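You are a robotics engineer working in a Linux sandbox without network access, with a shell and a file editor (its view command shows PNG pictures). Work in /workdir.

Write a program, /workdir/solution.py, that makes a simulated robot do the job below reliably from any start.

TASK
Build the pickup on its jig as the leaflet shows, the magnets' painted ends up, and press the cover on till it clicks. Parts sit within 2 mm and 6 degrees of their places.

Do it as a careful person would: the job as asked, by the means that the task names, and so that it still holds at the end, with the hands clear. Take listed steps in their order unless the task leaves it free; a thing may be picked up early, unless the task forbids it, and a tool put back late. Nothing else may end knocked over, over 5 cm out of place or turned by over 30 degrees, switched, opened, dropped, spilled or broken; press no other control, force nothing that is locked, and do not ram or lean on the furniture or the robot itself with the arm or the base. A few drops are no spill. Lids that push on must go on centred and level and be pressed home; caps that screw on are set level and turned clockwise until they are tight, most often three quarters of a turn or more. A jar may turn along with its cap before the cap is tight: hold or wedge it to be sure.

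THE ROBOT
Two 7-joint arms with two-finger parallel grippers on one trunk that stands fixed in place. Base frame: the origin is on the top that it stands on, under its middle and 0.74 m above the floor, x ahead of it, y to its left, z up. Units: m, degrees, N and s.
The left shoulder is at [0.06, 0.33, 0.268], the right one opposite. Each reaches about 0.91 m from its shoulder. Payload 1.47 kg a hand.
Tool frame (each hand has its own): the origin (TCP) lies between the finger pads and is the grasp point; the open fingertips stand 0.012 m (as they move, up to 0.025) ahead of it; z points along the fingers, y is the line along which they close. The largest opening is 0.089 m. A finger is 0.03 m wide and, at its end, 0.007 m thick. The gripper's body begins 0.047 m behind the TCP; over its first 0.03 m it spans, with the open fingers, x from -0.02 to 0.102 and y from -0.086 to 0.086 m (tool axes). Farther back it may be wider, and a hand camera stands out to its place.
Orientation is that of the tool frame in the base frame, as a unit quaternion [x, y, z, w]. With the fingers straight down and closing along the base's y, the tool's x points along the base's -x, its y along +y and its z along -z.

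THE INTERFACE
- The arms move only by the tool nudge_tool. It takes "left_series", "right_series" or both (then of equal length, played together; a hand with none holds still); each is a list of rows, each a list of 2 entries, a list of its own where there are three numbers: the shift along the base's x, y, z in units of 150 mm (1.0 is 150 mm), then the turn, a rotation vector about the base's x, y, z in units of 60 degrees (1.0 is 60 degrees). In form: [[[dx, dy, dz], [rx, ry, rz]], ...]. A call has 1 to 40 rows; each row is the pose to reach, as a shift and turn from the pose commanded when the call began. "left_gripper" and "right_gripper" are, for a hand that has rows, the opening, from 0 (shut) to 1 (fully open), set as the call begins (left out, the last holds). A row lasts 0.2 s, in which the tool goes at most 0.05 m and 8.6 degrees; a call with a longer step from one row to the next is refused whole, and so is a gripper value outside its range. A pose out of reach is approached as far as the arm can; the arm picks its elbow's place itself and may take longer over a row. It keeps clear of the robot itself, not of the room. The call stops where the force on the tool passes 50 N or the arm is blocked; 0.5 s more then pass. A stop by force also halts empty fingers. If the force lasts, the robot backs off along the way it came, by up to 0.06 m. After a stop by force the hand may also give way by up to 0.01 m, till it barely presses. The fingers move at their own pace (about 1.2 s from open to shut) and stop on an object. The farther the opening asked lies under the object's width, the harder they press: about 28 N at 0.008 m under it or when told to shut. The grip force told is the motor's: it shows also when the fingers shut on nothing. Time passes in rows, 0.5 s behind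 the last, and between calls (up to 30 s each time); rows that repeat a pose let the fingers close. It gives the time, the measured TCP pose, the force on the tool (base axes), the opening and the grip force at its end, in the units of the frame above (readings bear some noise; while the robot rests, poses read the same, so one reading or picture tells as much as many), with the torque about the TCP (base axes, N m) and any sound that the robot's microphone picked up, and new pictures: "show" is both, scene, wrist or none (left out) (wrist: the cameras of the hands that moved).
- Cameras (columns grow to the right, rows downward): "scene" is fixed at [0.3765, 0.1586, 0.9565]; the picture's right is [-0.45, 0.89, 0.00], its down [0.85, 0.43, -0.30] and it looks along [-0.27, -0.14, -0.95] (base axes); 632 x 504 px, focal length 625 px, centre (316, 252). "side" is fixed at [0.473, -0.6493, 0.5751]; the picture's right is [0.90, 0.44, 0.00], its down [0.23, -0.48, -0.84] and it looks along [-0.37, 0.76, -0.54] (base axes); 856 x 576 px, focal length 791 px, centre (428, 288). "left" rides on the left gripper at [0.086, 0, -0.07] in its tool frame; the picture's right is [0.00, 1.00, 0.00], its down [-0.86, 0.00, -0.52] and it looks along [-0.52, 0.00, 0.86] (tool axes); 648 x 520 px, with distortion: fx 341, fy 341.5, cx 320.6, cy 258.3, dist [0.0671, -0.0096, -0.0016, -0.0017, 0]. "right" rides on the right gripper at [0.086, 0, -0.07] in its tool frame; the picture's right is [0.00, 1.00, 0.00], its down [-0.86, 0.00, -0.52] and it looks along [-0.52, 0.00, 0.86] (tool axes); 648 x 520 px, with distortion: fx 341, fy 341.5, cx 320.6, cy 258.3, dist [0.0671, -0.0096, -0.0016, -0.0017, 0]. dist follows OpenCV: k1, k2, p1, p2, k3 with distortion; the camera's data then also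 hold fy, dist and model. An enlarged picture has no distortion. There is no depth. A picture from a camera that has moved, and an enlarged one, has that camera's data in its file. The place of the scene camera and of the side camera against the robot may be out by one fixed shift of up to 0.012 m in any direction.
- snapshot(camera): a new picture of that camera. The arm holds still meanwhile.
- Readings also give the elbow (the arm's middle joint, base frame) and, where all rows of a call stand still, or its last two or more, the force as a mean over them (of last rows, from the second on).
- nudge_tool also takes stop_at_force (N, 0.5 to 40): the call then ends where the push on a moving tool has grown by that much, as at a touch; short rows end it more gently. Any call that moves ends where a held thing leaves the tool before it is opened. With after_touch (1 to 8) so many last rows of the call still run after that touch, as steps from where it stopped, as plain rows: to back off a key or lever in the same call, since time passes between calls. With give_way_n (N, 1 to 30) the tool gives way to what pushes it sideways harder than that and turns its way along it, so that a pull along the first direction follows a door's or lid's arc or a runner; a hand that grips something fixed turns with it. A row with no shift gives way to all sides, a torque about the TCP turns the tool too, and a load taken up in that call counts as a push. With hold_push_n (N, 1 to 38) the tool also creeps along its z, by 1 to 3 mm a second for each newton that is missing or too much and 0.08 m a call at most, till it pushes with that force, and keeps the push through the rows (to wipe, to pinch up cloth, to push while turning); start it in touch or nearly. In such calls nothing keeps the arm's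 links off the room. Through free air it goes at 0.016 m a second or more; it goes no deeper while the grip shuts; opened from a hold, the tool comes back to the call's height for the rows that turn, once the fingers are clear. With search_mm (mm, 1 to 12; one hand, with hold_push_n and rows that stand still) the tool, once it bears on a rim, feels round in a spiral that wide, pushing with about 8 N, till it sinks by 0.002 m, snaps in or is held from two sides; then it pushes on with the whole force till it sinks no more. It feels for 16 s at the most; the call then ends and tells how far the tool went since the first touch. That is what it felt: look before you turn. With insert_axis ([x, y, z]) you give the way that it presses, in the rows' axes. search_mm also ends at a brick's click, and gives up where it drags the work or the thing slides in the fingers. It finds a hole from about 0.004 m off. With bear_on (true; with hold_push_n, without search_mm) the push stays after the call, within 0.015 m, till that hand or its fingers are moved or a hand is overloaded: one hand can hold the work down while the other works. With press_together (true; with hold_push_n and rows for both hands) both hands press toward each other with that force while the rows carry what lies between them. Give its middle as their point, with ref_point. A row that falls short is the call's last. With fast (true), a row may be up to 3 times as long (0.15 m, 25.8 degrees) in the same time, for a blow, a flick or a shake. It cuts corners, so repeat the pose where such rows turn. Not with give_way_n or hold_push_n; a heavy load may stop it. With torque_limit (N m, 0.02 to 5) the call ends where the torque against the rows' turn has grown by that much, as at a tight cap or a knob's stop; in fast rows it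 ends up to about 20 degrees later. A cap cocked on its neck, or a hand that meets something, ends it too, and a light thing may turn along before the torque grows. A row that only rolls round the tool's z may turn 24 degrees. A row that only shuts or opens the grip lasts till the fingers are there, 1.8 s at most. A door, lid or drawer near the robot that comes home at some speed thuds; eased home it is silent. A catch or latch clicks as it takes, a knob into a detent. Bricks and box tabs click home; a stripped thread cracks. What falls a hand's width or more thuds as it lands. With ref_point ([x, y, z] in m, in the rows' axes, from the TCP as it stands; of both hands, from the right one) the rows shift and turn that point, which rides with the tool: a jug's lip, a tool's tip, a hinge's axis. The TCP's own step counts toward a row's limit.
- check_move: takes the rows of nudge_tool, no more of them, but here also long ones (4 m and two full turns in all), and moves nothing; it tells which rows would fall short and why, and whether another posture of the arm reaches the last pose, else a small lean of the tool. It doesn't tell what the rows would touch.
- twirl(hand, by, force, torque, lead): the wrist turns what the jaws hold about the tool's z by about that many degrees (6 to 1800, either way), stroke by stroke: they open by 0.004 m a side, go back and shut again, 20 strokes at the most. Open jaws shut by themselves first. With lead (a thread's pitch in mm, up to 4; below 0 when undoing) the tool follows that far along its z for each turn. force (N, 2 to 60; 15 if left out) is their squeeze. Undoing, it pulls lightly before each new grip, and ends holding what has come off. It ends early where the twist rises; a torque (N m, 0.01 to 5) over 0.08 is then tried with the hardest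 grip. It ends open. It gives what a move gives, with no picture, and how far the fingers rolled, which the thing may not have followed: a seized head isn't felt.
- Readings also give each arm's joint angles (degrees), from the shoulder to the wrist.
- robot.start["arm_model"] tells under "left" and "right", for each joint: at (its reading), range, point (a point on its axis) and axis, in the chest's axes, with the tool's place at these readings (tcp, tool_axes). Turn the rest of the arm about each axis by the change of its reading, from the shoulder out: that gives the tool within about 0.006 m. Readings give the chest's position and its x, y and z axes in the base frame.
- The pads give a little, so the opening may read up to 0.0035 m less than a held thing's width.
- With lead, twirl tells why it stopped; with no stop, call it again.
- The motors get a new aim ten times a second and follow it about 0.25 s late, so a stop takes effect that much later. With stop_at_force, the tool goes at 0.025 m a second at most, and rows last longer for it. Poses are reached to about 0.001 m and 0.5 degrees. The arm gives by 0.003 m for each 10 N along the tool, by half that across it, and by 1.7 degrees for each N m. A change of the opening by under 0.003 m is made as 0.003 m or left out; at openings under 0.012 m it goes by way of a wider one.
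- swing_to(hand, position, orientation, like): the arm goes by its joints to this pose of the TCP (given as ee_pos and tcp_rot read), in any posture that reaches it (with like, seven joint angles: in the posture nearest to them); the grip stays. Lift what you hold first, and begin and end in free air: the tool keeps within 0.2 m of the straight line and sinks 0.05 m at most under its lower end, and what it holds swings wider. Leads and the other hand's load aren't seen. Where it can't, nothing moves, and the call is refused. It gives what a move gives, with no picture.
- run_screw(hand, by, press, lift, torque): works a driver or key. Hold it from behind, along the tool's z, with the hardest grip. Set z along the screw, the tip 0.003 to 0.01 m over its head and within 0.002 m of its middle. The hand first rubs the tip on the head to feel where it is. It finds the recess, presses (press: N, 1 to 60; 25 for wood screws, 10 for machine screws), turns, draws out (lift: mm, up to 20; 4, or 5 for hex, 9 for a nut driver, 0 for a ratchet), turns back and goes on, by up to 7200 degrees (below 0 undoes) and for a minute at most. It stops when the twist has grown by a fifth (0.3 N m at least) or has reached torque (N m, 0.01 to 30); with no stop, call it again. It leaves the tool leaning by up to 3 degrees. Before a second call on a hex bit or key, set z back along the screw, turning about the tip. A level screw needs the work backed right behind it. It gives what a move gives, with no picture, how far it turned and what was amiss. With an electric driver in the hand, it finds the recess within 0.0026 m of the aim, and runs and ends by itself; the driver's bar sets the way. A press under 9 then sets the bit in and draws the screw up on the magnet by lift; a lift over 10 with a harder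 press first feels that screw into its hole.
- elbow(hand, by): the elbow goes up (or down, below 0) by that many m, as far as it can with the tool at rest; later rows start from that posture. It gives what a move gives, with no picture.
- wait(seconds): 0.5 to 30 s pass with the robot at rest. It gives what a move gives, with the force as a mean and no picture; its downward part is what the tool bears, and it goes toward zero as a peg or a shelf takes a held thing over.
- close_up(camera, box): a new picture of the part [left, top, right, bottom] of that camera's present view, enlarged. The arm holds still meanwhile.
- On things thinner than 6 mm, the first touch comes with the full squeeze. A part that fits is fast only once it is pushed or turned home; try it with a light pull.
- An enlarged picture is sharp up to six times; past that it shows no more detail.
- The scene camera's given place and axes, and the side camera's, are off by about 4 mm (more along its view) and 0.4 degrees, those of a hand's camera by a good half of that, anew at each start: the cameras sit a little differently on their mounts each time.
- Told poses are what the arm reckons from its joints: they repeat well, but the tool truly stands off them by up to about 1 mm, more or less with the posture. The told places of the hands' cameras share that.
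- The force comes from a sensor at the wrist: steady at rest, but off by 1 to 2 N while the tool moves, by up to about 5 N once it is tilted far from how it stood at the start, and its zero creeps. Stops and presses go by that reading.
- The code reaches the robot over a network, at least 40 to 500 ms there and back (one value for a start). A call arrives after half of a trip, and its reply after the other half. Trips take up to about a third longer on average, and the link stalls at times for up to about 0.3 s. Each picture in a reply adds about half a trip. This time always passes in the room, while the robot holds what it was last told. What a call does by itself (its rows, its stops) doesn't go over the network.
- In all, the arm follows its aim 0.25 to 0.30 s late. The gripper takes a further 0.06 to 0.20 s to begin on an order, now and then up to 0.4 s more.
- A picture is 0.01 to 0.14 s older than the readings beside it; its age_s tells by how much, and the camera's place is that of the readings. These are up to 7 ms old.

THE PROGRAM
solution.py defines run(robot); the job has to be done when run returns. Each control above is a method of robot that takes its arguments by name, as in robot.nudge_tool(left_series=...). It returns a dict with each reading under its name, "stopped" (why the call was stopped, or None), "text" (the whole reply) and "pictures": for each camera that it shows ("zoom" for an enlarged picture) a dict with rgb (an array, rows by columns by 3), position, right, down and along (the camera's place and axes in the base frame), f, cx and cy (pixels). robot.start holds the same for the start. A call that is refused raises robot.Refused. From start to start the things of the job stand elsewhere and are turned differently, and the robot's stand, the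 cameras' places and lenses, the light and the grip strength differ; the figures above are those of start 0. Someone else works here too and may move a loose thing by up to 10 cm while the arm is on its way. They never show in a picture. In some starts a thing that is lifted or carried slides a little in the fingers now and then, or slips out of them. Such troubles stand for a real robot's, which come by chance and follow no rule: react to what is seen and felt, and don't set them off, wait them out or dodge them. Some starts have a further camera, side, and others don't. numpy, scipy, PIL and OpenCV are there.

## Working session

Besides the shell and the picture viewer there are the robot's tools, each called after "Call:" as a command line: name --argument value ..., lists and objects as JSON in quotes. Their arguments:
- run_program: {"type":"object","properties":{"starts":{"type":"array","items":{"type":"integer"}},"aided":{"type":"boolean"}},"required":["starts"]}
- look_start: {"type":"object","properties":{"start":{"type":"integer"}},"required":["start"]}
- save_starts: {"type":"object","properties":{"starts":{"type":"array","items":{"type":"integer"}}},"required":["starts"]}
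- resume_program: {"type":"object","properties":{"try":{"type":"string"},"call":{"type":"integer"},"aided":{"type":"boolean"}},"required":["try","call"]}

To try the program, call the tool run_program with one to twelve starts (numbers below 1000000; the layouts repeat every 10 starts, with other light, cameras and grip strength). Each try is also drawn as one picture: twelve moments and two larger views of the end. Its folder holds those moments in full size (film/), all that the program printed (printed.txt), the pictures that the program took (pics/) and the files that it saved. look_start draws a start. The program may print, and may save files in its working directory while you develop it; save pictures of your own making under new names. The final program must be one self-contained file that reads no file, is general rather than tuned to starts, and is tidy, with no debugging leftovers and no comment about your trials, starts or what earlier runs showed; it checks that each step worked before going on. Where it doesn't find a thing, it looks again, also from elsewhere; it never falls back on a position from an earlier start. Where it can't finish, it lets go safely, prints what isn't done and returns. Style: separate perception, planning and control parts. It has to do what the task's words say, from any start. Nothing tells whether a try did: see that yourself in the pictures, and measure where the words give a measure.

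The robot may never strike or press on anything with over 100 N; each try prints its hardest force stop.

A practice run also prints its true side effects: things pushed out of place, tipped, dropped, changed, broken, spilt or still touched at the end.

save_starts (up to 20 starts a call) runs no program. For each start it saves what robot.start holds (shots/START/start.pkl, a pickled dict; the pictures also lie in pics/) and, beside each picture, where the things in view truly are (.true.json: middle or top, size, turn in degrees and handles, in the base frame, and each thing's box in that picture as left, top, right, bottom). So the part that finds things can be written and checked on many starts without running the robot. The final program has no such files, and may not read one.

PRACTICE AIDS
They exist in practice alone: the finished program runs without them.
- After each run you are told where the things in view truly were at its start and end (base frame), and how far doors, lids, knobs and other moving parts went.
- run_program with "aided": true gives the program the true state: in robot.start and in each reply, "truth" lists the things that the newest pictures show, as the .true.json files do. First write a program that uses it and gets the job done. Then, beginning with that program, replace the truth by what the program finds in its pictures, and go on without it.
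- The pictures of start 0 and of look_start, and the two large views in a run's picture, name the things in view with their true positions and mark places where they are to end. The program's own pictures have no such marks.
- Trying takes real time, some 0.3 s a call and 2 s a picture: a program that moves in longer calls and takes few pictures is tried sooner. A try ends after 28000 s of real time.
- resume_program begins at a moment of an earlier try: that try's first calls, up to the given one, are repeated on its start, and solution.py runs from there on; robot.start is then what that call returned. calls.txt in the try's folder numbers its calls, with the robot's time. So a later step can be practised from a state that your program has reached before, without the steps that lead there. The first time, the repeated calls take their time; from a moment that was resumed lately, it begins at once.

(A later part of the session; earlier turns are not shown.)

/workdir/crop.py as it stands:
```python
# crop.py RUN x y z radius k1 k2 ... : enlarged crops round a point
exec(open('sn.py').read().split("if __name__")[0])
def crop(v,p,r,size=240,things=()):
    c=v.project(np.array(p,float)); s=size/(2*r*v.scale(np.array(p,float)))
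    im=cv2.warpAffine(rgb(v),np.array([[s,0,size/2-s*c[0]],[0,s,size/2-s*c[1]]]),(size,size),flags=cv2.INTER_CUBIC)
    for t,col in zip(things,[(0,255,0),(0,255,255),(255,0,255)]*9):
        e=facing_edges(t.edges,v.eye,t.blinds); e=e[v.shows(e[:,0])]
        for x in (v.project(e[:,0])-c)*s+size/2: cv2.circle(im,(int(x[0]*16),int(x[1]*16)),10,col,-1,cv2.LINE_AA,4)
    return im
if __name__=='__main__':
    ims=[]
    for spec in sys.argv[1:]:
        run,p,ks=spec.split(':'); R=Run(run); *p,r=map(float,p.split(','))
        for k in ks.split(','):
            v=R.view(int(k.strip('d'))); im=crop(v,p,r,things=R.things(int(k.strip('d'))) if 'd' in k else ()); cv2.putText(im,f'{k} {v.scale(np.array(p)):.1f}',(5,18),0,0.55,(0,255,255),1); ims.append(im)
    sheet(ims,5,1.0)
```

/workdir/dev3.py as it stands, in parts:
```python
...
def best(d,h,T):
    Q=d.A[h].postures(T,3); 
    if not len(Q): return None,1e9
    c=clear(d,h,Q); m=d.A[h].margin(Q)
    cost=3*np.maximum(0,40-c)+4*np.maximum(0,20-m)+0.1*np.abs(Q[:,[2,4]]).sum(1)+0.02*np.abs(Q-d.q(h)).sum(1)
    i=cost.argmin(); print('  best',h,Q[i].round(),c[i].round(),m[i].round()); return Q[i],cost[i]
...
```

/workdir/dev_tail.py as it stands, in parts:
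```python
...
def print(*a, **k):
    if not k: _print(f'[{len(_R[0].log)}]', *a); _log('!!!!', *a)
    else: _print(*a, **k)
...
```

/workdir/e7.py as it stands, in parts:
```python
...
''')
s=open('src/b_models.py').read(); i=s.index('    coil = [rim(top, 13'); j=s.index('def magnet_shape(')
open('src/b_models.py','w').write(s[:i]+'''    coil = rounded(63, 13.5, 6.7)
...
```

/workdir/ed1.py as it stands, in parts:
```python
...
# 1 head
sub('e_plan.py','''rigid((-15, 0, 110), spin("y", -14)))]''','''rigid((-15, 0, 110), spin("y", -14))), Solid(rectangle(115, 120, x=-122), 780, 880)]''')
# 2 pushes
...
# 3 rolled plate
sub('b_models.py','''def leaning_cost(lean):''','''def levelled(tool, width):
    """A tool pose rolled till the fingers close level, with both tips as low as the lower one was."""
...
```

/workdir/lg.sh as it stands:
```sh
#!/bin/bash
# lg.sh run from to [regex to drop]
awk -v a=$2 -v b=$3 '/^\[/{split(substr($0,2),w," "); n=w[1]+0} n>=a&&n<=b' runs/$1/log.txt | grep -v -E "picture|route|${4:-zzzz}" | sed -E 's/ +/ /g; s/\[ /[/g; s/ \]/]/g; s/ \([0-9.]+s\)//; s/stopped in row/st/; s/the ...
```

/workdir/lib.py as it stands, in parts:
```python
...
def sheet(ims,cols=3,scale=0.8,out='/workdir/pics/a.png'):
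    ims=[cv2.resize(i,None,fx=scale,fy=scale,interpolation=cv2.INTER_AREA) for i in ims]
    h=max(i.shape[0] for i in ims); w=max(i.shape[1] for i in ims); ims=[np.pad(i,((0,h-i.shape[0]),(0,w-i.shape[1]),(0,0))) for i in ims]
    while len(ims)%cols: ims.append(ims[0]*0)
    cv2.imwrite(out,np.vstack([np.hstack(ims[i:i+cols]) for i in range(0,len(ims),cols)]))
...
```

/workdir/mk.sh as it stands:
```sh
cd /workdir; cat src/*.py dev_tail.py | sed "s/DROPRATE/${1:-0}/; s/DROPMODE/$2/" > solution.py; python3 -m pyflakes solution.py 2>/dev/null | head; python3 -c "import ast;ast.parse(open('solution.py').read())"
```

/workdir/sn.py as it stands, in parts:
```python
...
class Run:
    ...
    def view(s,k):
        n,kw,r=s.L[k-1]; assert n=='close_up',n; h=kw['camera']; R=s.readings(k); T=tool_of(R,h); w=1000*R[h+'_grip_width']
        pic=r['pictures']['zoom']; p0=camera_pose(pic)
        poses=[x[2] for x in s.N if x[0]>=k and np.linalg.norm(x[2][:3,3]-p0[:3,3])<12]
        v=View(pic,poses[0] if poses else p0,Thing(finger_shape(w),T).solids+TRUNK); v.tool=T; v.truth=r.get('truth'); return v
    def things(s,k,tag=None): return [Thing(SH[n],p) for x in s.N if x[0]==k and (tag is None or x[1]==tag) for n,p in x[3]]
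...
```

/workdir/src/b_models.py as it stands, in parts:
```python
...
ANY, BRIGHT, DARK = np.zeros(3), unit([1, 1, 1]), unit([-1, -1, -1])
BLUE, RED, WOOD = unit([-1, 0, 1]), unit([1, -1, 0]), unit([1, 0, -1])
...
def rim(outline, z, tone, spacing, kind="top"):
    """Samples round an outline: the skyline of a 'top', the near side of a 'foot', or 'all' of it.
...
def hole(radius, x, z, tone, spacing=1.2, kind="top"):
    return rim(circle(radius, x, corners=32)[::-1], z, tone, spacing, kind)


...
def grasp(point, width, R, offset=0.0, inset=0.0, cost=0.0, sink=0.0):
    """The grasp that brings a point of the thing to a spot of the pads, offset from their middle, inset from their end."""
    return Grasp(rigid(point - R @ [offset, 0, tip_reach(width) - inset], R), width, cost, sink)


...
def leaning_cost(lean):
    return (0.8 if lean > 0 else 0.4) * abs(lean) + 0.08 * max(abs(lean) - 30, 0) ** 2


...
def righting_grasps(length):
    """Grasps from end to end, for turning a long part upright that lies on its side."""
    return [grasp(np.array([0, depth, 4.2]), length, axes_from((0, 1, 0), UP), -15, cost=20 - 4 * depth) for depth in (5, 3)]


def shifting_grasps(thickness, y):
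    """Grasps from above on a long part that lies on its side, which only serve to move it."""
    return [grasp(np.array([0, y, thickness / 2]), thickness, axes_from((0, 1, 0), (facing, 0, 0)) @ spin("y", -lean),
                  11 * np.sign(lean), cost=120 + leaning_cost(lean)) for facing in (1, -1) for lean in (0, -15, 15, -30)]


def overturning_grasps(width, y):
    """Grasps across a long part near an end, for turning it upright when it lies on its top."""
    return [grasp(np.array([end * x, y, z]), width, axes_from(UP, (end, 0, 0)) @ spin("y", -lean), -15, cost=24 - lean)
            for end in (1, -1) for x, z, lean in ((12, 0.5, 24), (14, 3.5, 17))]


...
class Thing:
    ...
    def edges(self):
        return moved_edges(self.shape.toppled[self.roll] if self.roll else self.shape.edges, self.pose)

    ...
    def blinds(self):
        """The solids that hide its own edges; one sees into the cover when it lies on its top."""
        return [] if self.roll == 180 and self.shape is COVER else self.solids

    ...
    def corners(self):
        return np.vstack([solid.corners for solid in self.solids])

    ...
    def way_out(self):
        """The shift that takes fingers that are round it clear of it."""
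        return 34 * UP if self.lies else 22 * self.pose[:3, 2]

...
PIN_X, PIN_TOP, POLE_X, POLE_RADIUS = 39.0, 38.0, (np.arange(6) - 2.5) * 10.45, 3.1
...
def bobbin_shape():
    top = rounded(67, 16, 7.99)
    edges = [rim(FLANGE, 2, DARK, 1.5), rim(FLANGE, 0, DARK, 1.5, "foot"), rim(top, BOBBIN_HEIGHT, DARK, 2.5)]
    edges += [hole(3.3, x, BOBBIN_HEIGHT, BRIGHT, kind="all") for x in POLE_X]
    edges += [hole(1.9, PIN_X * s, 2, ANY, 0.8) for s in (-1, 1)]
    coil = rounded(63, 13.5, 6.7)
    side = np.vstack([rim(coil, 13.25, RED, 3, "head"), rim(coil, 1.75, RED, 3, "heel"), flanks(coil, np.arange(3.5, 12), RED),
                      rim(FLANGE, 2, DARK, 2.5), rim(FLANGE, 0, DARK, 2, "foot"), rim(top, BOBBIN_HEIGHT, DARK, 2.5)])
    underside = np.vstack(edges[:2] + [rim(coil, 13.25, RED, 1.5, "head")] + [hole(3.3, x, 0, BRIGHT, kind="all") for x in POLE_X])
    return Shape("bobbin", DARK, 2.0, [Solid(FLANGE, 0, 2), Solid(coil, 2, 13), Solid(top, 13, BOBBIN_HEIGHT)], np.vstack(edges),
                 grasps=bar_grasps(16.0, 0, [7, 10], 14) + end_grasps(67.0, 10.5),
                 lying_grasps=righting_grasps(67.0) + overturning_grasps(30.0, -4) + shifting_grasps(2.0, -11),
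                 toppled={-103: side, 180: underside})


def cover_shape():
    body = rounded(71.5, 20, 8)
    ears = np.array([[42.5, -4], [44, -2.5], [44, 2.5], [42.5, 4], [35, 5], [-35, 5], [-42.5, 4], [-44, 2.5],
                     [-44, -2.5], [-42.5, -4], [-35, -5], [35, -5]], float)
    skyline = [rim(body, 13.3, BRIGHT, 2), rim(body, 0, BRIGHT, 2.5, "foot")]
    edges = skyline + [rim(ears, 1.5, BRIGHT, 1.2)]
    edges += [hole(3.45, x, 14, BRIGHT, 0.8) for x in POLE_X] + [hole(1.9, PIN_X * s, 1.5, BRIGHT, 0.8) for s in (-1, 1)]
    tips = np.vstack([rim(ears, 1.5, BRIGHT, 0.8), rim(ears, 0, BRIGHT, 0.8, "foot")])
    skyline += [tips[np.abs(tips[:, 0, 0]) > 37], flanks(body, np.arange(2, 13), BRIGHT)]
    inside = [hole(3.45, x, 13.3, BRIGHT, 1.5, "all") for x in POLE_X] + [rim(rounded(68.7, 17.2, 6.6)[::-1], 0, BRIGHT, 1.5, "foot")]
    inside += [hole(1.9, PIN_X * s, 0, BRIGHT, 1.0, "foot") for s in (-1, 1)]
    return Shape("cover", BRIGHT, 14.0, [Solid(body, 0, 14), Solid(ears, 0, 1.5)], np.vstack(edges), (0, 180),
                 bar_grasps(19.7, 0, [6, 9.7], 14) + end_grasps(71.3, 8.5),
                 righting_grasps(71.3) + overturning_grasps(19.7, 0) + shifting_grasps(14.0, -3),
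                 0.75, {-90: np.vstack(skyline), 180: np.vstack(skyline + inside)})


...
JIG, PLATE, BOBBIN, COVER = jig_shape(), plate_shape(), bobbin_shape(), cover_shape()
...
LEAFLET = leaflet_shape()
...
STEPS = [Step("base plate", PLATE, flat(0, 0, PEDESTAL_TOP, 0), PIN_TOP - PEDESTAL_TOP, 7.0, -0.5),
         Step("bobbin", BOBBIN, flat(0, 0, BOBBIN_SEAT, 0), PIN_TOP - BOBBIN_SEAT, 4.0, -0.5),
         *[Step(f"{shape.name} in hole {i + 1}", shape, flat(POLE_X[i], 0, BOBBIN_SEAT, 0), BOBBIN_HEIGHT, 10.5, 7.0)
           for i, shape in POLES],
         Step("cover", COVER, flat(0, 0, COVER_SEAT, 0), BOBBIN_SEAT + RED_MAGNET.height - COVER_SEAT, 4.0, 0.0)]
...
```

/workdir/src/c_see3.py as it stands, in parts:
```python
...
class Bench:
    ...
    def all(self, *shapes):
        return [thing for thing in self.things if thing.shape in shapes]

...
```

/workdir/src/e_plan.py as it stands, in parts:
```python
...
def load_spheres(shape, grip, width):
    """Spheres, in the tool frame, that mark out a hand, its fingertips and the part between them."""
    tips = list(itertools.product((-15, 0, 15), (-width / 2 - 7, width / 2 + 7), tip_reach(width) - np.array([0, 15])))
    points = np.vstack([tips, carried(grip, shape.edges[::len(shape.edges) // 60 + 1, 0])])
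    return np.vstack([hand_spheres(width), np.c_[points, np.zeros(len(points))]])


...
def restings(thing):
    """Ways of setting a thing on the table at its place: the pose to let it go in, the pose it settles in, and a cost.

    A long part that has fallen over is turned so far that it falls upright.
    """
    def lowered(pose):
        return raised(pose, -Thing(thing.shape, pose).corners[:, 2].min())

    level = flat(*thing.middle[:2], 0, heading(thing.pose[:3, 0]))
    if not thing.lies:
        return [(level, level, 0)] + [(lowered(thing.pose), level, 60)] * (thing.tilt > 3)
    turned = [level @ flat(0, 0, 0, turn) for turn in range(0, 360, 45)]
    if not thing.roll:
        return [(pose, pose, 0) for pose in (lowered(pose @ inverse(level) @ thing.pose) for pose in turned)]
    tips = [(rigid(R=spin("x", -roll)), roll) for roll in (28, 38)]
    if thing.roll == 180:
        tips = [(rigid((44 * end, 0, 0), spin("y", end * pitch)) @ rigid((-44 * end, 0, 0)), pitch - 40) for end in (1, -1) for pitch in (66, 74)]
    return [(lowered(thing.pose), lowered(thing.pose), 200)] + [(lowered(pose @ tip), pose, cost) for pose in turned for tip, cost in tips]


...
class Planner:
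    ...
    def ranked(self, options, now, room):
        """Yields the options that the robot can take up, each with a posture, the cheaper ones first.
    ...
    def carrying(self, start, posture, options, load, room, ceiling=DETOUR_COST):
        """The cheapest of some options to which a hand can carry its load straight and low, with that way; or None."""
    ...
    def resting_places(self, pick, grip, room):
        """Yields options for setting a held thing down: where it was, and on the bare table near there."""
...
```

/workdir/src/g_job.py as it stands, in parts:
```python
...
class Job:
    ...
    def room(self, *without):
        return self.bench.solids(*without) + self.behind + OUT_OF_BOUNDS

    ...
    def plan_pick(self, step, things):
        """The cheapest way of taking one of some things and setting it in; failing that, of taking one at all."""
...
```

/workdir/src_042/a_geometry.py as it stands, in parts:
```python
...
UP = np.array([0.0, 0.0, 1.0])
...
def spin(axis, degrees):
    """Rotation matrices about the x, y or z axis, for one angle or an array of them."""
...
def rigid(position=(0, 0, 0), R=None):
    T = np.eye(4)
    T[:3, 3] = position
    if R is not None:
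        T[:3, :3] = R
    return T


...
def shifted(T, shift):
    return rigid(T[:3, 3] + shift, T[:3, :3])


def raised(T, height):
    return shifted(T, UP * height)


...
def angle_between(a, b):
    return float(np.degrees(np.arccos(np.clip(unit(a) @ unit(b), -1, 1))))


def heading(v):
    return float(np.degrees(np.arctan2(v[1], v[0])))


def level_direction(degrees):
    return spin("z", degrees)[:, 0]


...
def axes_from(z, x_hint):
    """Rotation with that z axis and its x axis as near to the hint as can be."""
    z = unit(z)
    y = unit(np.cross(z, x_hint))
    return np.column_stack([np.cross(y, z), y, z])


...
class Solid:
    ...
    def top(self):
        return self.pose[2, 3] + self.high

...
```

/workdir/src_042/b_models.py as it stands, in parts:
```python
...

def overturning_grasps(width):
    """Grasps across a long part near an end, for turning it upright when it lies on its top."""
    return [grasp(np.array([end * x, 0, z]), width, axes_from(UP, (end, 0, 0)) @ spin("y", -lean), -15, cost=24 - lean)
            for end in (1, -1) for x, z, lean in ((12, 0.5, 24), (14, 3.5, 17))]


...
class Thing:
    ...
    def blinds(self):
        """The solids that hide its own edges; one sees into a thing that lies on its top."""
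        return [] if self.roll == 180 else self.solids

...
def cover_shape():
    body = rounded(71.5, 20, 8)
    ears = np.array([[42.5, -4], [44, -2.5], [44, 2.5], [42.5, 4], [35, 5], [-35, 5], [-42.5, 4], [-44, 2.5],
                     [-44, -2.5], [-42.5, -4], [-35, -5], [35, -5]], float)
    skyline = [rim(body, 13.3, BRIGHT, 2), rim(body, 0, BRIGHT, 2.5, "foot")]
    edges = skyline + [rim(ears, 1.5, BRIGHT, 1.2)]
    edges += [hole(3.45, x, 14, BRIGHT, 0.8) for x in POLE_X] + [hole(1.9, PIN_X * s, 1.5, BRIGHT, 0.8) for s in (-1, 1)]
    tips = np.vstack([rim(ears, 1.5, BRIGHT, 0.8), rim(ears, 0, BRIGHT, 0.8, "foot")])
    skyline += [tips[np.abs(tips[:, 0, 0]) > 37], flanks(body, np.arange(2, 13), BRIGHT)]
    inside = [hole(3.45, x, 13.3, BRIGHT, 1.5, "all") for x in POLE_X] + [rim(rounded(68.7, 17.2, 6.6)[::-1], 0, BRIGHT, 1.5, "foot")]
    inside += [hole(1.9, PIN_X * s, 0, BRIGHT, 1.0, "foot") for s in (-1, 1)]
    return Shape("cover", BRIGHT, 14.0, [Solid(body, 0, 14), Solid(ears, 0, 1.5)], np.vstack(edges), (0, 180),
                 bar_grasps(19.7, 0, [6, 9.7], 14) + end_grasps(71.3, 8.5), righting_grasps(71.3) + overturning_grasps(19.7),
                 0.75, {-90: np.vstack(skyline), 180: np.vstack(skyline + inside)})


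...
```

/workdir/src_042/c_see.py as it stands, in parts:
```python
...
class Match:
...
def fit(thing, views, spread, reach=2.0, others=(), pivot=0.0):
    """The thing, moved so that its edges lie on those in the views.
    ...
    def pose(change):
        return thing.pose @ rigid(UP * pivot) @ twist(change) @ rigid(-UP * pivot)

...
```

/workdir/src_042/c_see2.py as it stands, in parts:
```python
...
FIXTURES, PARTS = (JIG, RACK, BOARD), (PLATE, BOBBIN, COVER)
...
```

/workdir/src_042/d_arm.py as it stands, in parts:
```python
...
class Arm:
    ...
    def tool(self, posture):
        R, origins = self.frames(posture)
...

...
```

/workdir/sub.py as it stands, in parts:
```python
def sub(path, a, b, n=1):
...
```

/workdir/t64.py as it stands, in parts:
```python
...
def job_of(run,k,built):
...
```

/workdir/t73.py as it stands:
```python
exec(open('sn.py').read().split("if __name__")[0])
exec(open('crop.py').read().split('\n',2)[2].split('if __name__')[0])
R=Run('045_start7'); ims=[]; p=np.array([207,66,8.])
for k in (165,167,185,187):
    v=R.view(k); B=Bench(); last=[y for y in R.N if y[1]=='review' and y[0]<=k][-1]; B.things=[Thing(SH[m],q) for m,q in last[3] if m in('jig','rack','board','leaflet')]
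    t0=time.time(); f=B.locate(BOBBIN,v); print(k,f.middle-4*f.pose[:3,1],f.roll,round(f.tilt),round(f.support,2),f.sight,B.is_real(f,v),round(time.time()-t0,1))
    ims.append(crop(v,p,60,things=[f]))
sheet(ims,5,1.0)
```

```bash
cd /workdir && cat > ed2.py <<'E'
from sub import sub
sub('b_models.py','''def overturning_grasps(width, y):
    """Grasps across a long part near an end, for turning it upright when it lies on its top."""
    return [grasp(np.array([end * x, y, z]), width,''','''def overturning_grasps(width):
    """Grasps across a long part near an end, for turning it upright when it lies on its top."""
    return [grasp(np.array([end * x, 0, z]), width,''')
sub('b_models.py','overturning_grasps(19.7, 0)','overturning_grasps(19.7)')
sub('b_models.py','''"""The solids that hide its own edges; one sees into the cover when it lies on its top."""
        return [] if self.roll == 180 and self.shape is COVER else self.solids''','''"""The solids that hide its own edges; one sees into a thing that lies on its top."""
        return [] if self.roll == 180 else self.solids''')
sub('b_models.py','''righting_grasps(67.0) + overturning_grasps(30.0, -4) + shifting_grasps(2.0, -11),
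                 toppled={-103: side, 180: underside})''','''righting_grasps(67.0) + ear_grasps(2.0) + shifting_grasps(2.0, -11),
                 toppled={-103: side, 130: underside})''')
sub('b_models.py','''def shifting_grasps(''','''def ear_grasps(thickness):
    """Grasps on an end of the flange, for turning a part upright that lies on either of its sides."""
    return [grasp(np.array([37 * end, -3 * side, thickness / 2]), thickness, axes_from((0, -side, 0), (facing, 0, 0)) @ spin("y", -lean),
                  -15 * end * facing, cost=30 + leaning_cost(lean))
            for side, end, facing in itertools.product((1, -1), repeat=3) for lean in (0, 15 * end * facing)]


def shifting_grasps(''')
sub('e_plan.py','''    tips = [(rigid(R=spin("x", -roll)), roll) for roll in (28, 38)]''','''    tips = [(rigid(R=spin("x", np.copysign(roll, thing.roll))), roll) for roll in (28, 38, 48)]''')
E
python3 ed2.py && python3 t73.py; cat t69.py
```

```text
165 [208.55  68.92   9.97] 0 23 0.58 1.0 True 4.4
167 [206.02  63.88   8.2 ] 130 130 0.79 1.0 True 4.5
185 [208.28  68.77  13.21] 0 24 0.57 1.0 False 4.3
187 [205.49  64.06   8.15] 130 130 0.78 1.0 True 4.2
exec(open('t64.py').read().split("\nif __name__")[0])
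np.set_printoptions(precision=1,suppress=True)
def show(o): return o and (o.hand,round(o.cost),o.tool[:3,3],o.grasp and o.grasp.width,round(angle_between(o.tool[:3,2],-UP)))
for k in (33,56,80):
  j=job_of('043_start2',k,1); B=j.bench; t=B.one(BOBBIN); t0=time.time(); o=j.plan_pick(STEPS[1],[t]); print(k,t.pose[:3,3],show(o),time.time()-t0)
  B.things.remove(t)
  if k==33:
    opts=list(j.plan_pushes(t)); print([(round(x.cost),x.stroke) for x in itertools.islice(j.ranked(opts),2)],time.time()-t0)
  for rep in range(3):
    if not o or o.cost<1000: break
    grip=inverse(o.grasp.tool); opts=list(j.planner.resting_places(o,grip,j.room()))
    low=j.planner.carrying(o.close,o.posture,opts,load_spheres(t.shape,grip,o.grasp.width),j.room()) or next(j.ranked(opts),None); print('  rest',show(low),low.thing.middle,low.thing.tilt,time.time()-t0)
    B.things.append(low.thing); o=j.plan_pick(STEPS[1],[low.thing]); print('  ',show(o)); B.things.remove(low.thing)
```

```bash
cd /workdir && cat > t74.py <<'E'
exec(open('sn.py').read().split("if __name__")[0])
exec(open('crop.py').read().split('\n',2)[2].split('if __name__')[0])
R=Run('045_start7'); ims=[]; p=np.array([207,66,8.])
for k in (165,167):
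    v=R.view(k); c=p; best=None
    for yaw in (-28,152):
        P=rigid(c,spin('z',yaw)@spin('x',130))@rigid((0,4,-7.5))
        for d in (-4,0,4):
            f=fit(Thing(BOBBIN,shifted(P,d*level_direction(yaw+90))),[v],(3,3,3,1,1,3),3.0)
            if best is None or f.support>best.support: best=f
    f=best; print(k,f.middle,heading(f.pose[:3,0]),f.tilt,f.support); ims.append(crop(v,p,55,480,things=[f]))
sheet(ims,2,1.0)
E
python3 t74.py
```

```text
165 [204.52  62.96  12.01] -27.975909014326398 131.37409539952637 0.7685314685314686
167 [204.6   62.85  13.91] -28.228895241688132 130.2683140979761 0.7861431863755518
```

View /workdir/pics/a.png

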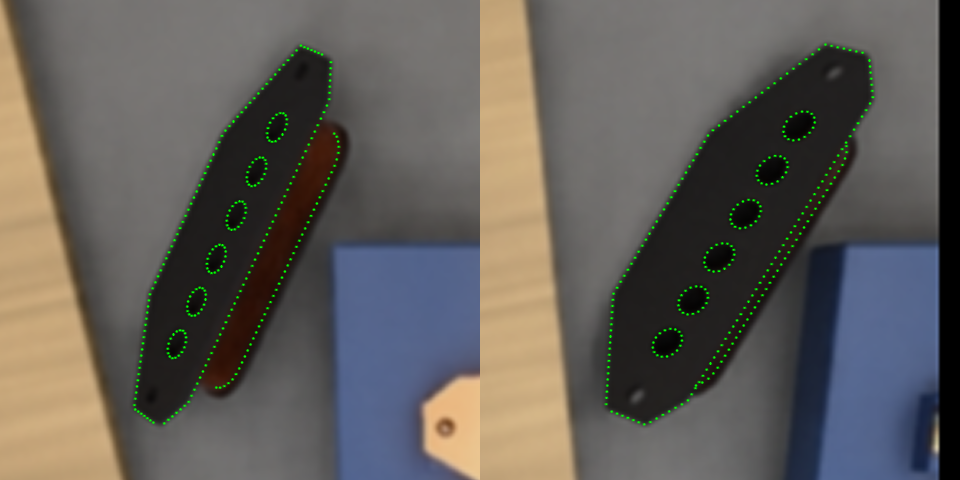

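```bash
cd /workdir && python3 - <<'E'
from sub import sub
sub('b_models.py','''np.vstack(edges[:2] + [rim(coil, 13.25, RED, 1.5, "head")] + [hole(3.3, x, 0, BRIGHT, kind="all") for x in POLE_X])''',
'''np.vstack(edges[:3] + [hole(3.3, x, 0, BRIGHT, 2, "all") for x in POLE_X])''')
E
python3 t73.py; cat > t75.py <<'E'
exec(open('t64.py').read().split("\nif __name__")[0])
np.set_printoptions(precision=1,suppress=True)
def show(o): return o and (o.hand,round(o.cost),o.tool[:3,3],o.grasp and (o.grasp.width,o.grasp.cost),round(angle_between(o.tool[:3,2],-UP)))
j=job_of('045_start7',167,1); B=j.bench; B.things=B.all(*FIXTURES,LEAFLET)
for roll in (130,-103):
 for c,yaw in (((207,66,8),-28),((230,120,8),-28),((230,-120,8),60),((260,-30,8),150),((260,-30,8),-100),((260,30,8),0)):
    P=rigid(c,spin('z',yaw)@spin('x',roll))@rigid((0,4,-7.5)); t=Thing(BOBBIN,P); t.pose=raised(P,-t.corners[:,2].min()); B.things.append(t)
    o=j.plan_pick(STEPS[1],[t]); B.things.remove(t); low=None
    if o:
        opts=list(j.planner.resting_places(o,o.grip,j.room()))
        low=j.planner.carrying(o.close,o.posture,opts,load_spheres(t.shape,o.grip,o.grasp.width),j.room()) or next(j.ranked(opts),None)
    print(roll,c,yaw,show(o),'->',show(low),low and (round(low.thing.tilt),round(Thing(BOBBIN,low.tool@o.grip).tilt)),flush=True)
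E
python3 t75.py
```

```text
165 [205.87  65.45   7.98] 130 130 0.85 1.0 True 4.6
167 [206.1   64.11   8.2 ] 130 130 0.87 1.0 True 3.6
185 [205.67  65.83   7.99] 130 130 0.85 1.0 True 3.2
187 [205.58  64.27   8.15] 130 130 0.86 1.0 True 4.1
130 (207, 66, 8) -28 ('left', 1056, array([247.6,  31.6,  31.6]), (2.0, 30.0), 40) -> ('left', 81, array([271.3, -33.6,  31.7]), None, 42) (0, 48)
130 (230, 120, 8) -28 ('left', 1048, array([270.6,  85.6,  31.6]), (2.0, 30.0), 40) -> ('left', 75, array([261.4, -12.5,  31.7]), None, 42) (0, 48)
130 (230, -120, 8) 60 ('left', 1047, array([265.8, -80.6,  31.6]), (2.0, 30.0), 40) -> ('left', 68, array([308.9, -94.7,  31.7]), None, 42) (0, 48)
130 (260, -30, 8) 150 ('right', 1047, array([310.7, -46.2,  31.6]), (2.0, 30.0), 40) -> ('right', 76, array([325.5, -50.5,  31.7]), None, 42) (0, 48)
130 (260, -30, 8) -100 ('right', 1070, array([257.8,  23.2,  31.6]), (2.0, 30.0), 40) -> ('right', 66, array([253.8,  46.8,  31.7]), None, 42) (0, 48)
130 (260, 30, 8) 0 ('left', 1047, array([312. ,  18.6,  31.6]), (2.0, 30.0), 40) -> ('left', 94, array([276.4,  79.4,  31.7]), None, 42) (0, 48)
-103 (207, 66, 8) -28 ('right', 1047, array([251.8,  39.5,  31.8]), (2.0, 30.0), 13) -> ('right', 318, array([329.7,  -5.5,  32.8]), None, 13) (103, 103)
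-103 (230, 120, 8) -28 ('right', 1047, array([274.8,  93.5,  31.8]), (2.0, 30.0), 13) -> ('right', 337, array([274.8,  33.5,  32.8]), None, 13) (103, 103)
-103 (230, -120, 8) 60 ('left', 1045, array([ 217.7, -112.9,   22.7]), (67.0, 8), 13) -> ('left', 56, array([ 248.4, -141.8,   30.7]), None, 62) (0, 28)
-103 (260, -30, 8) 150 ('left', 1047, array([306.2, -53.9,  31.8]), (2.0, 30.0), 13) -> ('left', 307, array([336.2, -53.9,  32.8]), None, 13) (103, 103)
-103 (260, -30, 8) -100 ('left', 1025, array([273.9, -32.5,  22.7]), (67.0, 8), 13) -> ('left', 45, array([288.2, -35.1,  30.7]), None, 62) (0, 28)
-103 (260, 30, 8) 0 ('right', 1047, array([312. ,  27.6,  31.8]), (2.0, 30.0), 13) -> ('right', 337, array([342. , -24.4,  32.8]), None, 13) (103, 103)
```

```bash
cd /workdir && python3 - <<'E'
import re
s=open('src/b_models.py').read()
a=s.index('def ear_grasps'); b=s.index('def overturning_grasps')
s=s[:a]+'''def face_grasps(thickness, y, cost):
    """Grasps from above on the two faces of a long part that lies on its side."""
    return [grasp(np.array([0, y, thickness / 2]), thickness, axes_from((0, 1, 0), (facing, 0, 0)) @ spin("y", -lean),
                  11 * np.sign(lean), cost=cost + leaning_cost(lean)) for facing in (1, -1) for lean in (0, -15, 15, -30)]


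def ear_grasps(thickness):
    """Grasps on an end of a flange that leans on its wide lobe."""
    return [grasp(np.array([37 * end, -3, thickness / 2]), thickness, axes_from((0, -1, 0), (facing, 0, 0)) @ spin("y", -lean),
                  -15 * end * facing, cost=leaning_cost(lean)) for end in (1, -1) for facing in (1, -1) for lean in (0, 15 * end * facing)]


'''+s[b:]
s=s.replace('righting_grasps(67.0) + ear_grasps(2.0) + shifting_grasps(2.0, -11),\n                 toppled','face_grasps(2.0, -11, 0) + ear_grasps(2.0), toppled')
s=s.replace('shifting_grasps(14.0, -3)','face_grasps(14.0, -3, 120)')
open('src/b_models.py','w').write(s)
E
python3 t75.py | tail -6; grep -n "bobbin" runs/045_start7/log.txt | head -5; sed -n 155,166p runs/045_start7/calls.txt | cut -c1-120; grep -n DROP runs/045_start7/log.txt runs/045_start8/log.txt; head -3 runs/044*/calls.txt | cut -c1-150; ls runs | tail -20 | tr '\n' ' '
```

```text
-103 (207, 66, 8) -28 ('right', 1017, array([207.3,  66.6,  45.5]), (2.0, 0.0), 13) -> ('right', 105, array([292.5,  -5.9,  30.4]), None, 52) (0, 38)
-103 (230, 120, 8) -28 ('right', 1016, array([230.3, 120.6,  45.5]), (2.0, 0.0), 13) -> ('right', 74, array([254.3,  52. ,  36.2]), None, 42) (0, 48)
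-103 (230, -120, 8) 60 ('left', 1018, array([ 229.4, -119.6,   45.5]), (2.0, 0.0), 13) -> ('left', 62, array([ 259.4, -122.8,   30.4]), None, 52) (0, 38)
-103 (260, -30, 8) 150 ('left', 1017, array([259.6, -30.6,  45.5]), (2.0, 0.0), 13) -> ('left', 64, array([283.4,  -2.9,  30.4]), None, 52) (0, 38)
-103 (260, -30, 8) -100 ('left', 1017, array([260.7, -30.1,  45.5]), (2.0, 0.0), 13) -> ('left', 58, array([284.4, -56.7,  30.4]), None, 52) (0, 38)
-103 (260, 30, 8) 0 ('right', 1017, array([260. ,  30.7,  45.5]), (2.0, 0.0), 13) -> ('right', 63, array([290. ,   1.8,  30.4]), None, 52) (0, 38)
37:      <bobbin [169.1 192.5   8.9] y72 t0.3 s0.92/1.00 err[ 0.8 -0.8 -0.6] tt0>
43:      <bobbin [168.7 194.   11.4] y72 t1.2 s0.82/1.00 err[0.4 0.8 2. ] tt0>
64:      <bobbin [168.  193.1  11.4] y72 t0.4 s0.93/1.00 err[-0.3 -0.1  1.9] tt0> (0.9s)
96:      <bobbin [167.4 191.6   9.6] y72 t0.3 s0.85/1.00 err[-0.8 -1.7  0.1] tt0>
102:      <bobbin [167.3 192.    9.8] y72 t1.4 s0.80/1.00 err[-1.1 -1.2  0.4] tt0>
155 351.0 s nudge_tool
156 351.2 s close_up
157 352.4 s nudge_tool
158 356.1 s nudge_tool
159 358.4 s nudge_tool
160 360.3 s nudge_tool
161 361.5 s nudge_tool
162 364.1 s swing_to
163 366.7 s swing_to
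164 366.9 s close_up
165 369.4 s swing_to
166 371.8 s swing_to
runs/045_start7/log.txt:75:[ 34    91]    DROP
runs/045_start7/log.txt:210:[ 99   211]    DROP
runs/045_start8/log.txt:78:[ 39   102]    DROP
1 1.5 s nudge_tool
2 3.3 s nudge_tool
3 5.8 s swing_to
042_start59 042_start60 042_start61 042_start62 042_start63 043_start2 044_start2 045_start0 045_start1 045_start12 045_start14 045_start2 045_start3 045_start4 045_start5 045_start6 045_start7 045_start8 045_start9 046_start1 
```

```bash
cd /workdir && python3 - <<'E'
from sub import sub
sub('b_models.py','''        """The shift that takes fingers that are round it clear of it."""
        return 34 * UP if self.lies else 22 * self.pose[:3, 2]''','''        """The shift, along the steepest of its axes, that takes fingers that are round it clear of it."""
        axis = self.pose[:3, np.abs(self.pose[2, :3]).argmax()]
        return np.copysign(34 if self.lies else 22, axis[2]) * axis''')
E
grep -n -m1 wait runs/044_start2/calls.txt; grep -m2 -n wait runs/043_start2/calls.txt; ./lg.sh 045_start7 148 163 "^ +<" | head -30; ./lg.sh 045_start8 36 44 "^ +<"; sed -n 38,47p runs/045_start8/calls.txt | tr '\n' ';'; sh mk.sh 0 shortbuilt1
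```

```text
112:112 237.5 s wait
112:112 237.5 s wait
[148 347] nudge r [188.8 49.9 120.6] w 77.2 F [-0.3 -0.1 0.1] [37 3 32 132 4 54 25] 
[149 347] review 
[149 347] follow_up <opt right c1028 [191.8 51.6 44.] lean13 yaw42 g8 [36 6 33 129 3 58 25]>
[150 350] nudge r [192.4 51.6 121.1] w 77.2 F [-0.2 0.1 0.4] [36 6 32 129 4 58 25] 
[151 351] nudge r [192.1 51.5 78.] w 77.2 F [-0.4 0.1 -0.1] [37 11 31 131 0 51 27] 
[152 351] measure <bobbin [174.7 36.7 31.9] y-48 t102.4 s0.78/1.00 err[0.8 0.2 1.2] tt103>
[152 351] follow_up <opt right c1028 [191.1 51.7 43.6] lean12 yaw42 g8 [36 5 33 129 3 58 25]>
[153 352] nudge r [191.4 51.5 72.6] w 77.2 F [-0.4 -0.1 0.1] [38 12 31 132 0 50 27] 
[154 356] nudge r [191.5 51.7 43.7] w 77.2 F [-0.4 -0.1 0.] [39 16 30 132 -4 46 29] stop_at_force=4 
[155 358] nudge r [191.5 51.8 43.9] w 66.9 F [-0.4 -0.1 0.4] [39 16 30 132 -4 46 29] 
[156 360] nudge r [191.7 51.4 78.1] w 49.5 F [-0.1 -0.6 0.1] [38 11 31 131 0 51 27] st 5 (right hand): the held thing left the tool; the commanded pose is now the measured one
[156 360] !!!! bobbin: st 5 (right hand): the held thing left the tool; the commanded pose is now the measured one
[157 362] nudge r [191.3 51.5 120.8] w 0.0 F [-0.5 -0.2 0.] [37 5 32 129 3 58 24] 
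[158 364] swing r [283. -87.5 272.1] w 0.0 F [-0.1 -0.3 0.] [36 -18 10 126 2 85 -63] dq 2 
[159 367] swing r [241.6 -258.1 387.1] w 0.0 F [-0.1 0. -0.1] [41 -42 -15 123 -2 112 -150] dq 1 
[161 369] swing r [204.3 -145.6 634.] w 0.0 F [-0.1 -0.2 0.2] [64 -36 -7 81 0 111 -76] dq 2 
[162 372] swing r [59.8 -196. 841.3] w 0.0 F [-0.1 0. -0.1] [88 -30 -1 40 2 110 -1] dq 2 
[163 374] swing l [86.7 23.7 654.] w 39.6 F [0.3 0. 0.7] [89 -29 1 79 -7 100 45] dq 2 
[36 100] nudge r [108.6 39.6 41.9] w 40.0 F [-0.2 -1.1 -0.2] [26 53 66 112 -37 88 -154] stop_at_force=4 
[37 101] nudge r [108.5 39.8 42.1] w 30.0 F [-0.1 -1.1 -0.1] [26 53 66 112 -37 88 -154] 
[38 102] nudge r [109.8 39.8 64.7] w 30.0 F [0.4 -0.7 -0.4] [24 51 68 111 -36 90 -155] 
[39 102] DROP
[40 107] nudge r [160.4 14.9 72.6] w 0.0 F [0.1 -0.6 -0.2] [16 48 69 114 -37 91 -160] 
[40 107] !!!! base plate: the held thing left the tool
[41 108] nudge r [160.4 15.1 118.8] w 0.0 F [0.4 -0.6 -0.1] [14 44 74 113 -33 95 -162] 
[42 110] swing r [283.4 -128.8 239.5] w 0.0 F [0.1 -0.7 -0.6] [24 1 32 118 -17 104 -156] dq 3 
[43 112] swing r [242.1 -260.1 388.4] w 0.0 F [0.1 -0.1 -0.8] [41 -41 -15 122 -2 112 -149] dq 1 
38 102.4 s nudge_tool;39 102.9 s check_move;40 104.1 s nudge_tool;41 105.5 s nudge_tool;42 107.1 s nudge_tool;43 108.3 s nudge_tool;44 110.2 s swing_to;45 112.1 s swing_to;46 112.4 s close_up;47 115.0 s swing_to;
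```

Call:
resume_program --try "045_start7" --call 162 --aided true

```text
start 7: the program ran to its end; ended at 641 s after 112 calls; force stops 0; side effects: none; picture: runs/047_start7/film.png
truly, at the start (base frame, m): copper base plate middle [0.107, 0.146, 0.018], turned -79.0 degrees; wound bobbin middle [0.172, 0.192, 0.017], turned 72.0 degrees; blue-tipped pole magnet middle [0.288, -0.131, 0.01], turned 28.0 degrees; blue-tipped pole magnet middle [0.218, -0.263, 0.003], turned -175.0 degrees; red-tipped pole magnet middle [0.199, -0.218, 0.021], turned 69.0 degrees; red-tipped pole magnet middle [0.207, -0.194, 0.021], turned 82.0 degrees; blue-tipped pole magnet middle [0.205, -0.286, 0.01], turned -102.0 degrees; blue-tipped pole magnet middle [0.173, -0.285, 0.02], turned 69.0 degrees; pickup cover middle [0.282, 0.179, 0.013], turned -120.0 degrees; pickup leaflet middle [0.499, -0.031, 0.133], turned -76.0 degrees; magnet rack middle [0.186, -0.252, 0.009], turned -111.0 degrees; pickup jig middle [0.167, -0.02, 0.019], turned -90.0 degrees; pickup parts board middle [0.169, 0.158, 0.009], turned -79.0 degrees; yellow patch lead middle [0.403, -0.566, 0.003]; blue patch lead middle [0.321, -0.566, 0.003]
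truly, at the end (base frame, m): copper base plate middle [0.163, -0.02, 0.028], turned -90.0 degrees; wound bobbin middle [0.163, -0.02, 0.037], turned -90.0 degrees; blue-tipped pole magnet middle [0.288, -0.131, 0.01], turned 28.0 degrees; blue-tipped pole magnet middle [0.218, -0.263, 0.003], turned -175.0 degrees; red-tipped pole magnet middle [0.199, -0.218, 0.021], turned 69.0 degrees; red-tipped pole magnet middle [0.207, -0.194, 0.021], turned 82.0 degrees; blue-tipped pole magnet middle [0.205, -0.286, 0.01], turned -102.0 degrees; blue-tipped pole magnet middle [0.173, -0.285, 0.02], turned 69.0 degrees; pickup cover middle [0.282, 0.18, 0.013], turned -121.0 degrees
[44] bobbin: stopped in row 22 (left hand): the held thing left the tool; the commanded pose is now the measured one
[78] bobbin: it had to be set down for another grasp
[109] real 447 cpu 110 sim 641.2
```

```bash
cd /workdir && ./lg.sh 047_start7 24 80 "^ +<|swing|true_mount" | cut -c1-170 | head -64
```

```text
[30 451] review 
[30 451] review 
[30 451] review 
[30 451] plan_pick <opt left c1022 [247.2 31.4 31.6] lean40 yaw-28 g0 [79 12 -2 124 -25 77 62]>
[32 479] review 
[32 479] look_closer None
[32 479] plan_pick <opt left c1027 [246.7 31.1 31.1] lean42 yaw-28 g0 [81 14 -4 122 -26 79 62]>
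[32 479] make_room False
[34 485] nudge l [236. 10.8 118.6] w 9.2 F [0.1 -0.9 -0.5] [77 14 0 122 -26 80 62] 
[35 485] review 
[35 485] follow_up <opt left c1027 [248.3 30.7 30.3] lean42 yaw-27 g0 [80 15 -4 120 -24 81 60]>
[36 488] nudge l [239.2 9.9 118.8] w 9.2 F [0.5 -1.3 -0.6] [77 15 0 120 -25 81 61] 
[37 489] nudge l [238.7 9.7 55.2] w 9.2 F [0.2 -1.2 -0.8] [76 23 0 122 -26 73 65] 
[38 489] measure <bobbin [208. 68.4 16.4] y-28 t131.7 s0.72/0.88 err[-0.3 -0.2 0.4] tt131>
[38 489] follow_up <opt left c1027 [246.8 30.7 31.8] lean42 yaw-28 g0 [81 14 -4 123 -26 79 62]>
[39 491] nudge l [237.5 13.7 53.1] w 9.2 F [0.2 -1. -0.8] [76 21 0 124 -28 71 66] 
[40 494] nudge l [247.1 30.9 31.8] w 9.2 F [0.6 -1.3 -0.6] [78 22 -4 128 -29 66 67] stop_at_force=4 
[41 495] nudge l [247. 30.8 31.8] w 2.4 F [0.5 -1. -0.5] [78 22 -4 128 -29 65 67] 
[42 497] nudge l [235.9 10.8 57.4] w 2.4 F [0.2 -1. -1.3] [79 21 -2 124 -27 71 66] 
[42 497] carry None
[44 504] nudge l [281.8 -39.1 59.] w 0.0 F [0.5 -0.9 -0.4] [51 34 0 101 16 82 -72] st 22 (left hand): the held thing left the tool; the commanded pose is now the measured
[44 504] !!!! bobbin: st 22 (left hand): the held thing left the tool; the commanded pose is now the measured one
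[45 506] nudge l [281.7 -39.1 119.4] w 0.0 F [0.3 -1. -0.2] [50 28 0 99 15 89 -70] 
[45 506] explore 3
[58 526] review 
[58 526] review 
[58 526] review 
[58 526] plan_pick <opt left c1018 [225.7 25.9 46.3] lean15 yaw84 g0 [84 -6 -29 140 9 56 134]>
[60 559] review 
[60 559] look_closer None
[60 559] plan_pick <opt left c1015 [225.7 28.1 47.4] lean14 yaw84 g0 [51 -7 3 143 14 54 129]>
[60 559] make_room False
[62 564] nudge l [234.3 27.4 121.] w 9.9 F [0.6 -0.5 0.1] [49 -7 5 143 14 54 129] 
[63 564] review 
[63 564] follow_up <opt left c1015 [227.8 32.6 48.7] lean16 yaw86 g0 [50 -10 1 147 19 51 123]>
[64 566] nudge l [237.4 36.1 120.6] w 9.9 F [0.6 -0.4 0.1] [48 -10 3 147 20 51 122] 
[65 568] nudge l [236.2 35.7 81.2] w 9.9 F [0.4 -0.6 0.3] [49 -4 3 149 22 44 120] 
[66 568] measure <bobbin [217.2 29.2 13.9] y-95 t103.2 s0.64/0.93 err[0.4 1.7 3.1] tt103>
[66 568] follow_up <opt left c1015 [226.5 30.6 48.1] lean14 yaw85 g0 [50 -10 3 146 16 51 127]>
[67 569] nudge l [233.3 31.7 75.9] w 9.9 F [0.4 -0.5 -0.1] [49 -3 5 148 19 43 124] 
[68 573] nudge l [226.5 30.2 48.] w 9.9 F [0.4 -0.8 -0.2] [50 1 6 149 20 37 124] stop_at_force=4 
[69 574] nudge l [226.5 30.3 48.] w 2.4 F [0.6 -0.4 -0.1] [50 1 6 149 20 37 124] 
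[70 576] nudge l [235. 32.5 81.1] w 2.4 F [0.4 -0.6 -0.6] [49 -4 5 148 18 44 124] 
[70 576] carry None
[71 576] check SHORT row 16, 17, 18, 19, 20, 21, 22, 23, 24 (row 16: the arm would meet the robot's body; short by 0.001 m and 96.0 degrees; another posture of the arm re
[72 580] nudge l [234.7 31.8 120.9] w 2.4 F [0.9 -0.8 -0.5] [48 -10 5 146 17 52 126] 
[74 586] nudge l [291.5 41. 118.1] w 2.4 F [0.5 -1.2 -0.9] [50 24 0 106 1 92 -89] 
[74 586] carry <opt left c78 [291.4 41.2 36.1] lean42 yaw-140 g0 [53 24 -2 106 1 92 -90]>
[75 588] nudge l [291.1 41.6 58.3] w 2.4 F [0.8 -1.2 -1.] [50 30 1 108 0 84 -89] 
[76 592] nudge l [291.7 40.5 37.7] w 2.4 F [0.2 -1.3 -0.7] [50 33 2 108 0 82 -89] stop_at_force=4 st 13 (left hand): touch
[77 593] nudge l [291.9 40.5 37.7] w 7.9 F [0.8 -1.2 -0.4] [50 33 2 108 0 82 -89] 
[78 594] nudge l [291.5 41. 62.] w 7.9 F [0.7 -1.3 -0.8] [49 30 2 108 0 84 -89] 
[78 594] set_aside None
[78 594] !!!! bobbin: it had to be set down for another grasp
[78 594] plan_pick <opt right c45 [276.5 58.5 32.] lean0 yaw40 g0 [69 4 -8 131 1 45 20]>
[79 597] nudge l [291.8 40.8 118.4] w 7.9 F [0.6 -1.1 -0.6] [49 24 2 106 0 92 -89] 
```

```bash
cd /workdir && python3 - <<'E'
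from sub import sub
sub('b_models.py','np.array([37 * end, -3, thickness / 2])','np.array([34.5 * end, -5.5, thickness / 2])')
E
python3 t75.py | head -3; sh mk.sh 0 shortbuilt0
```

```text
130 (207, 66, 8) -28 ('left', 1031, array([246.1,  34.2,  29.7]), (2.0, 0.0), 40) -> ('left', 81, array([271. , -30.6,  29.8]), None, 42) (0, 48)
130 (230, 120, 8) -28 ('left', 1019, array([269.1,  88.2,  29.7]), (2.0, 0.0), 40) -> ('left', 76, array([261.1,  -9.5,  29.8]), None, 42) (0, 48)
130 (230, -120, 8) 60 ('left', 1017, array([263.2, -82. ,  29.7]), (2.0, 0.0), 40) -> ('left', 69, array([307. , -97. ,  29.8]), None, 42) (0, 48)Traceback (most recent call last):
  File "/workdir/t75.py", line 12, in <module>
    print(roll,c,yaw,show(o),'->',show(low),low and (round(low.thing.tilt),round(Thing(BOBBIN,low.tool@o.grip).tilt)),flush=True)
    ~~~~~^^^^^^^^^^^^^^^^^^^^^^^^^^^^^^^^^^^^^^^^^^^^^^^^^^^^^^^^^^^^^^^^^^^^^^^^^^^^^^^^^^^^^^^^^^^^^^^^^^^^^^^^^^^^^^^^^^^^^^^^
BrokenPipeError: [Errno 32] Broken pipe
Exception ignored on flushing sys.stdout:
BrokenPipeError: [Errno 32] Broken pipe
```

Call:
resume_program --try "045_start8" --call 44 --aided true

```text
start 8: the program ran to its end; ended at 978 s after 262 calls; force stops 0; side effects: none; picture: runs/048_start8/film.png
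truly, at the start (base frame, m): copper base plate middle [0.106, 0.025, 0.018], turned -94.0 degrees; wound bobbin middle [0.17, 0.021, 0.017], turned -94.0 degrees; blue-tipped pole magnet middle [0.25, -0.333, 0.01], turned -125.0 degrees; blue-tipped pole magnet middle [0.177, -0.344, 0.02], turned -145.0 degrees; red-tipped pole magnet middle [0.209, -0.412, 0.011], turned 27.0 degrees; red-tipped pole magnet middle [0.222, -0.379, 0.011], turned 29.0 degrees; blue-tipped pole magnet middle [0.225, -0.327, 0.01], turned -35.0 degrees; blue-tipped pole magnet middle [0.137, -0.409, 0.01], turned -15.0 degrees; pickup cover middle [0.303, -0.074, 0.007], turned -62.0 degrees; pickup leaflet middle [0.496, -0.121, 0.133], turned -79.0 degrees; pickup parts board middle [0.169, 0.021, 0.009], turned -94.0 degrees; red plug middle [0.219, -0.8, 0.006], turned 90.0 degrees; red patch lead middle [0.239, -0.717, 0.003]; pickup jig middle [0.167, -0.17, 0.019], turned -90.0 degrees; red plug middle [0.259, -0.8, 0.006], turned 86.0 degrees; blue plug middle [0.301, -0.8, 0.006], turned 125.0 degrees
truly, at the end (base frame, m): copper base plate middle [0.15, 0.012, 0.015], turned -101.0 degrees; wound bobbin middle [0.181, 0.018, 0.017], turned -91.0 degrees; blue-tipped pole magnet middle [0.25, -0.333, 0.01], turned -125.0 degrees; blue-tipped pole magnet middle [0.177, -0.344, 0.02], turned -145.0 degrees; red-tipped pole magnet middle [0.209, -0.412, 0.011], turned 27.0 degrees; red-tipped pole magnet middle [0.222, -0.379, 0.011], turned 29.0 degrees; blue-tipped pole magnet middle [0.225, -0.327, 0.01], turned -35.0 degrees; blue-tipped pole magnet middle [0.137, -0.409, 0.01], turned -15.0 degrees; pickup cover middle [0.303, -0.074, 0.007], turned -62.0 degrees
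[45] base plate: no clear way for the left arm
[74] base plate: no clear way for the left arm
[99] base plate: the fingers closed to 9.2 mm
[102] base plate: no hand can get at it
[120] base plate: no hand can get at it
[135] base plate: no hand can get at it
[150] base plate: no hand can get at it
[165] base plate: no hand can get at it
[180] base plate: no hand can get at it
[195] base plate: no hand can get at it
[210] base plate: no hand can get at it
[225] base plate: no hand can get at it
[240] base plate: no hand can get at it
[257] base plate: no hand can get at it
[257] Stopped: gave up on the base plate. Not done: base plate, bobbin, cover.
[259] real 1421 cpu 501 sim 978.0
```

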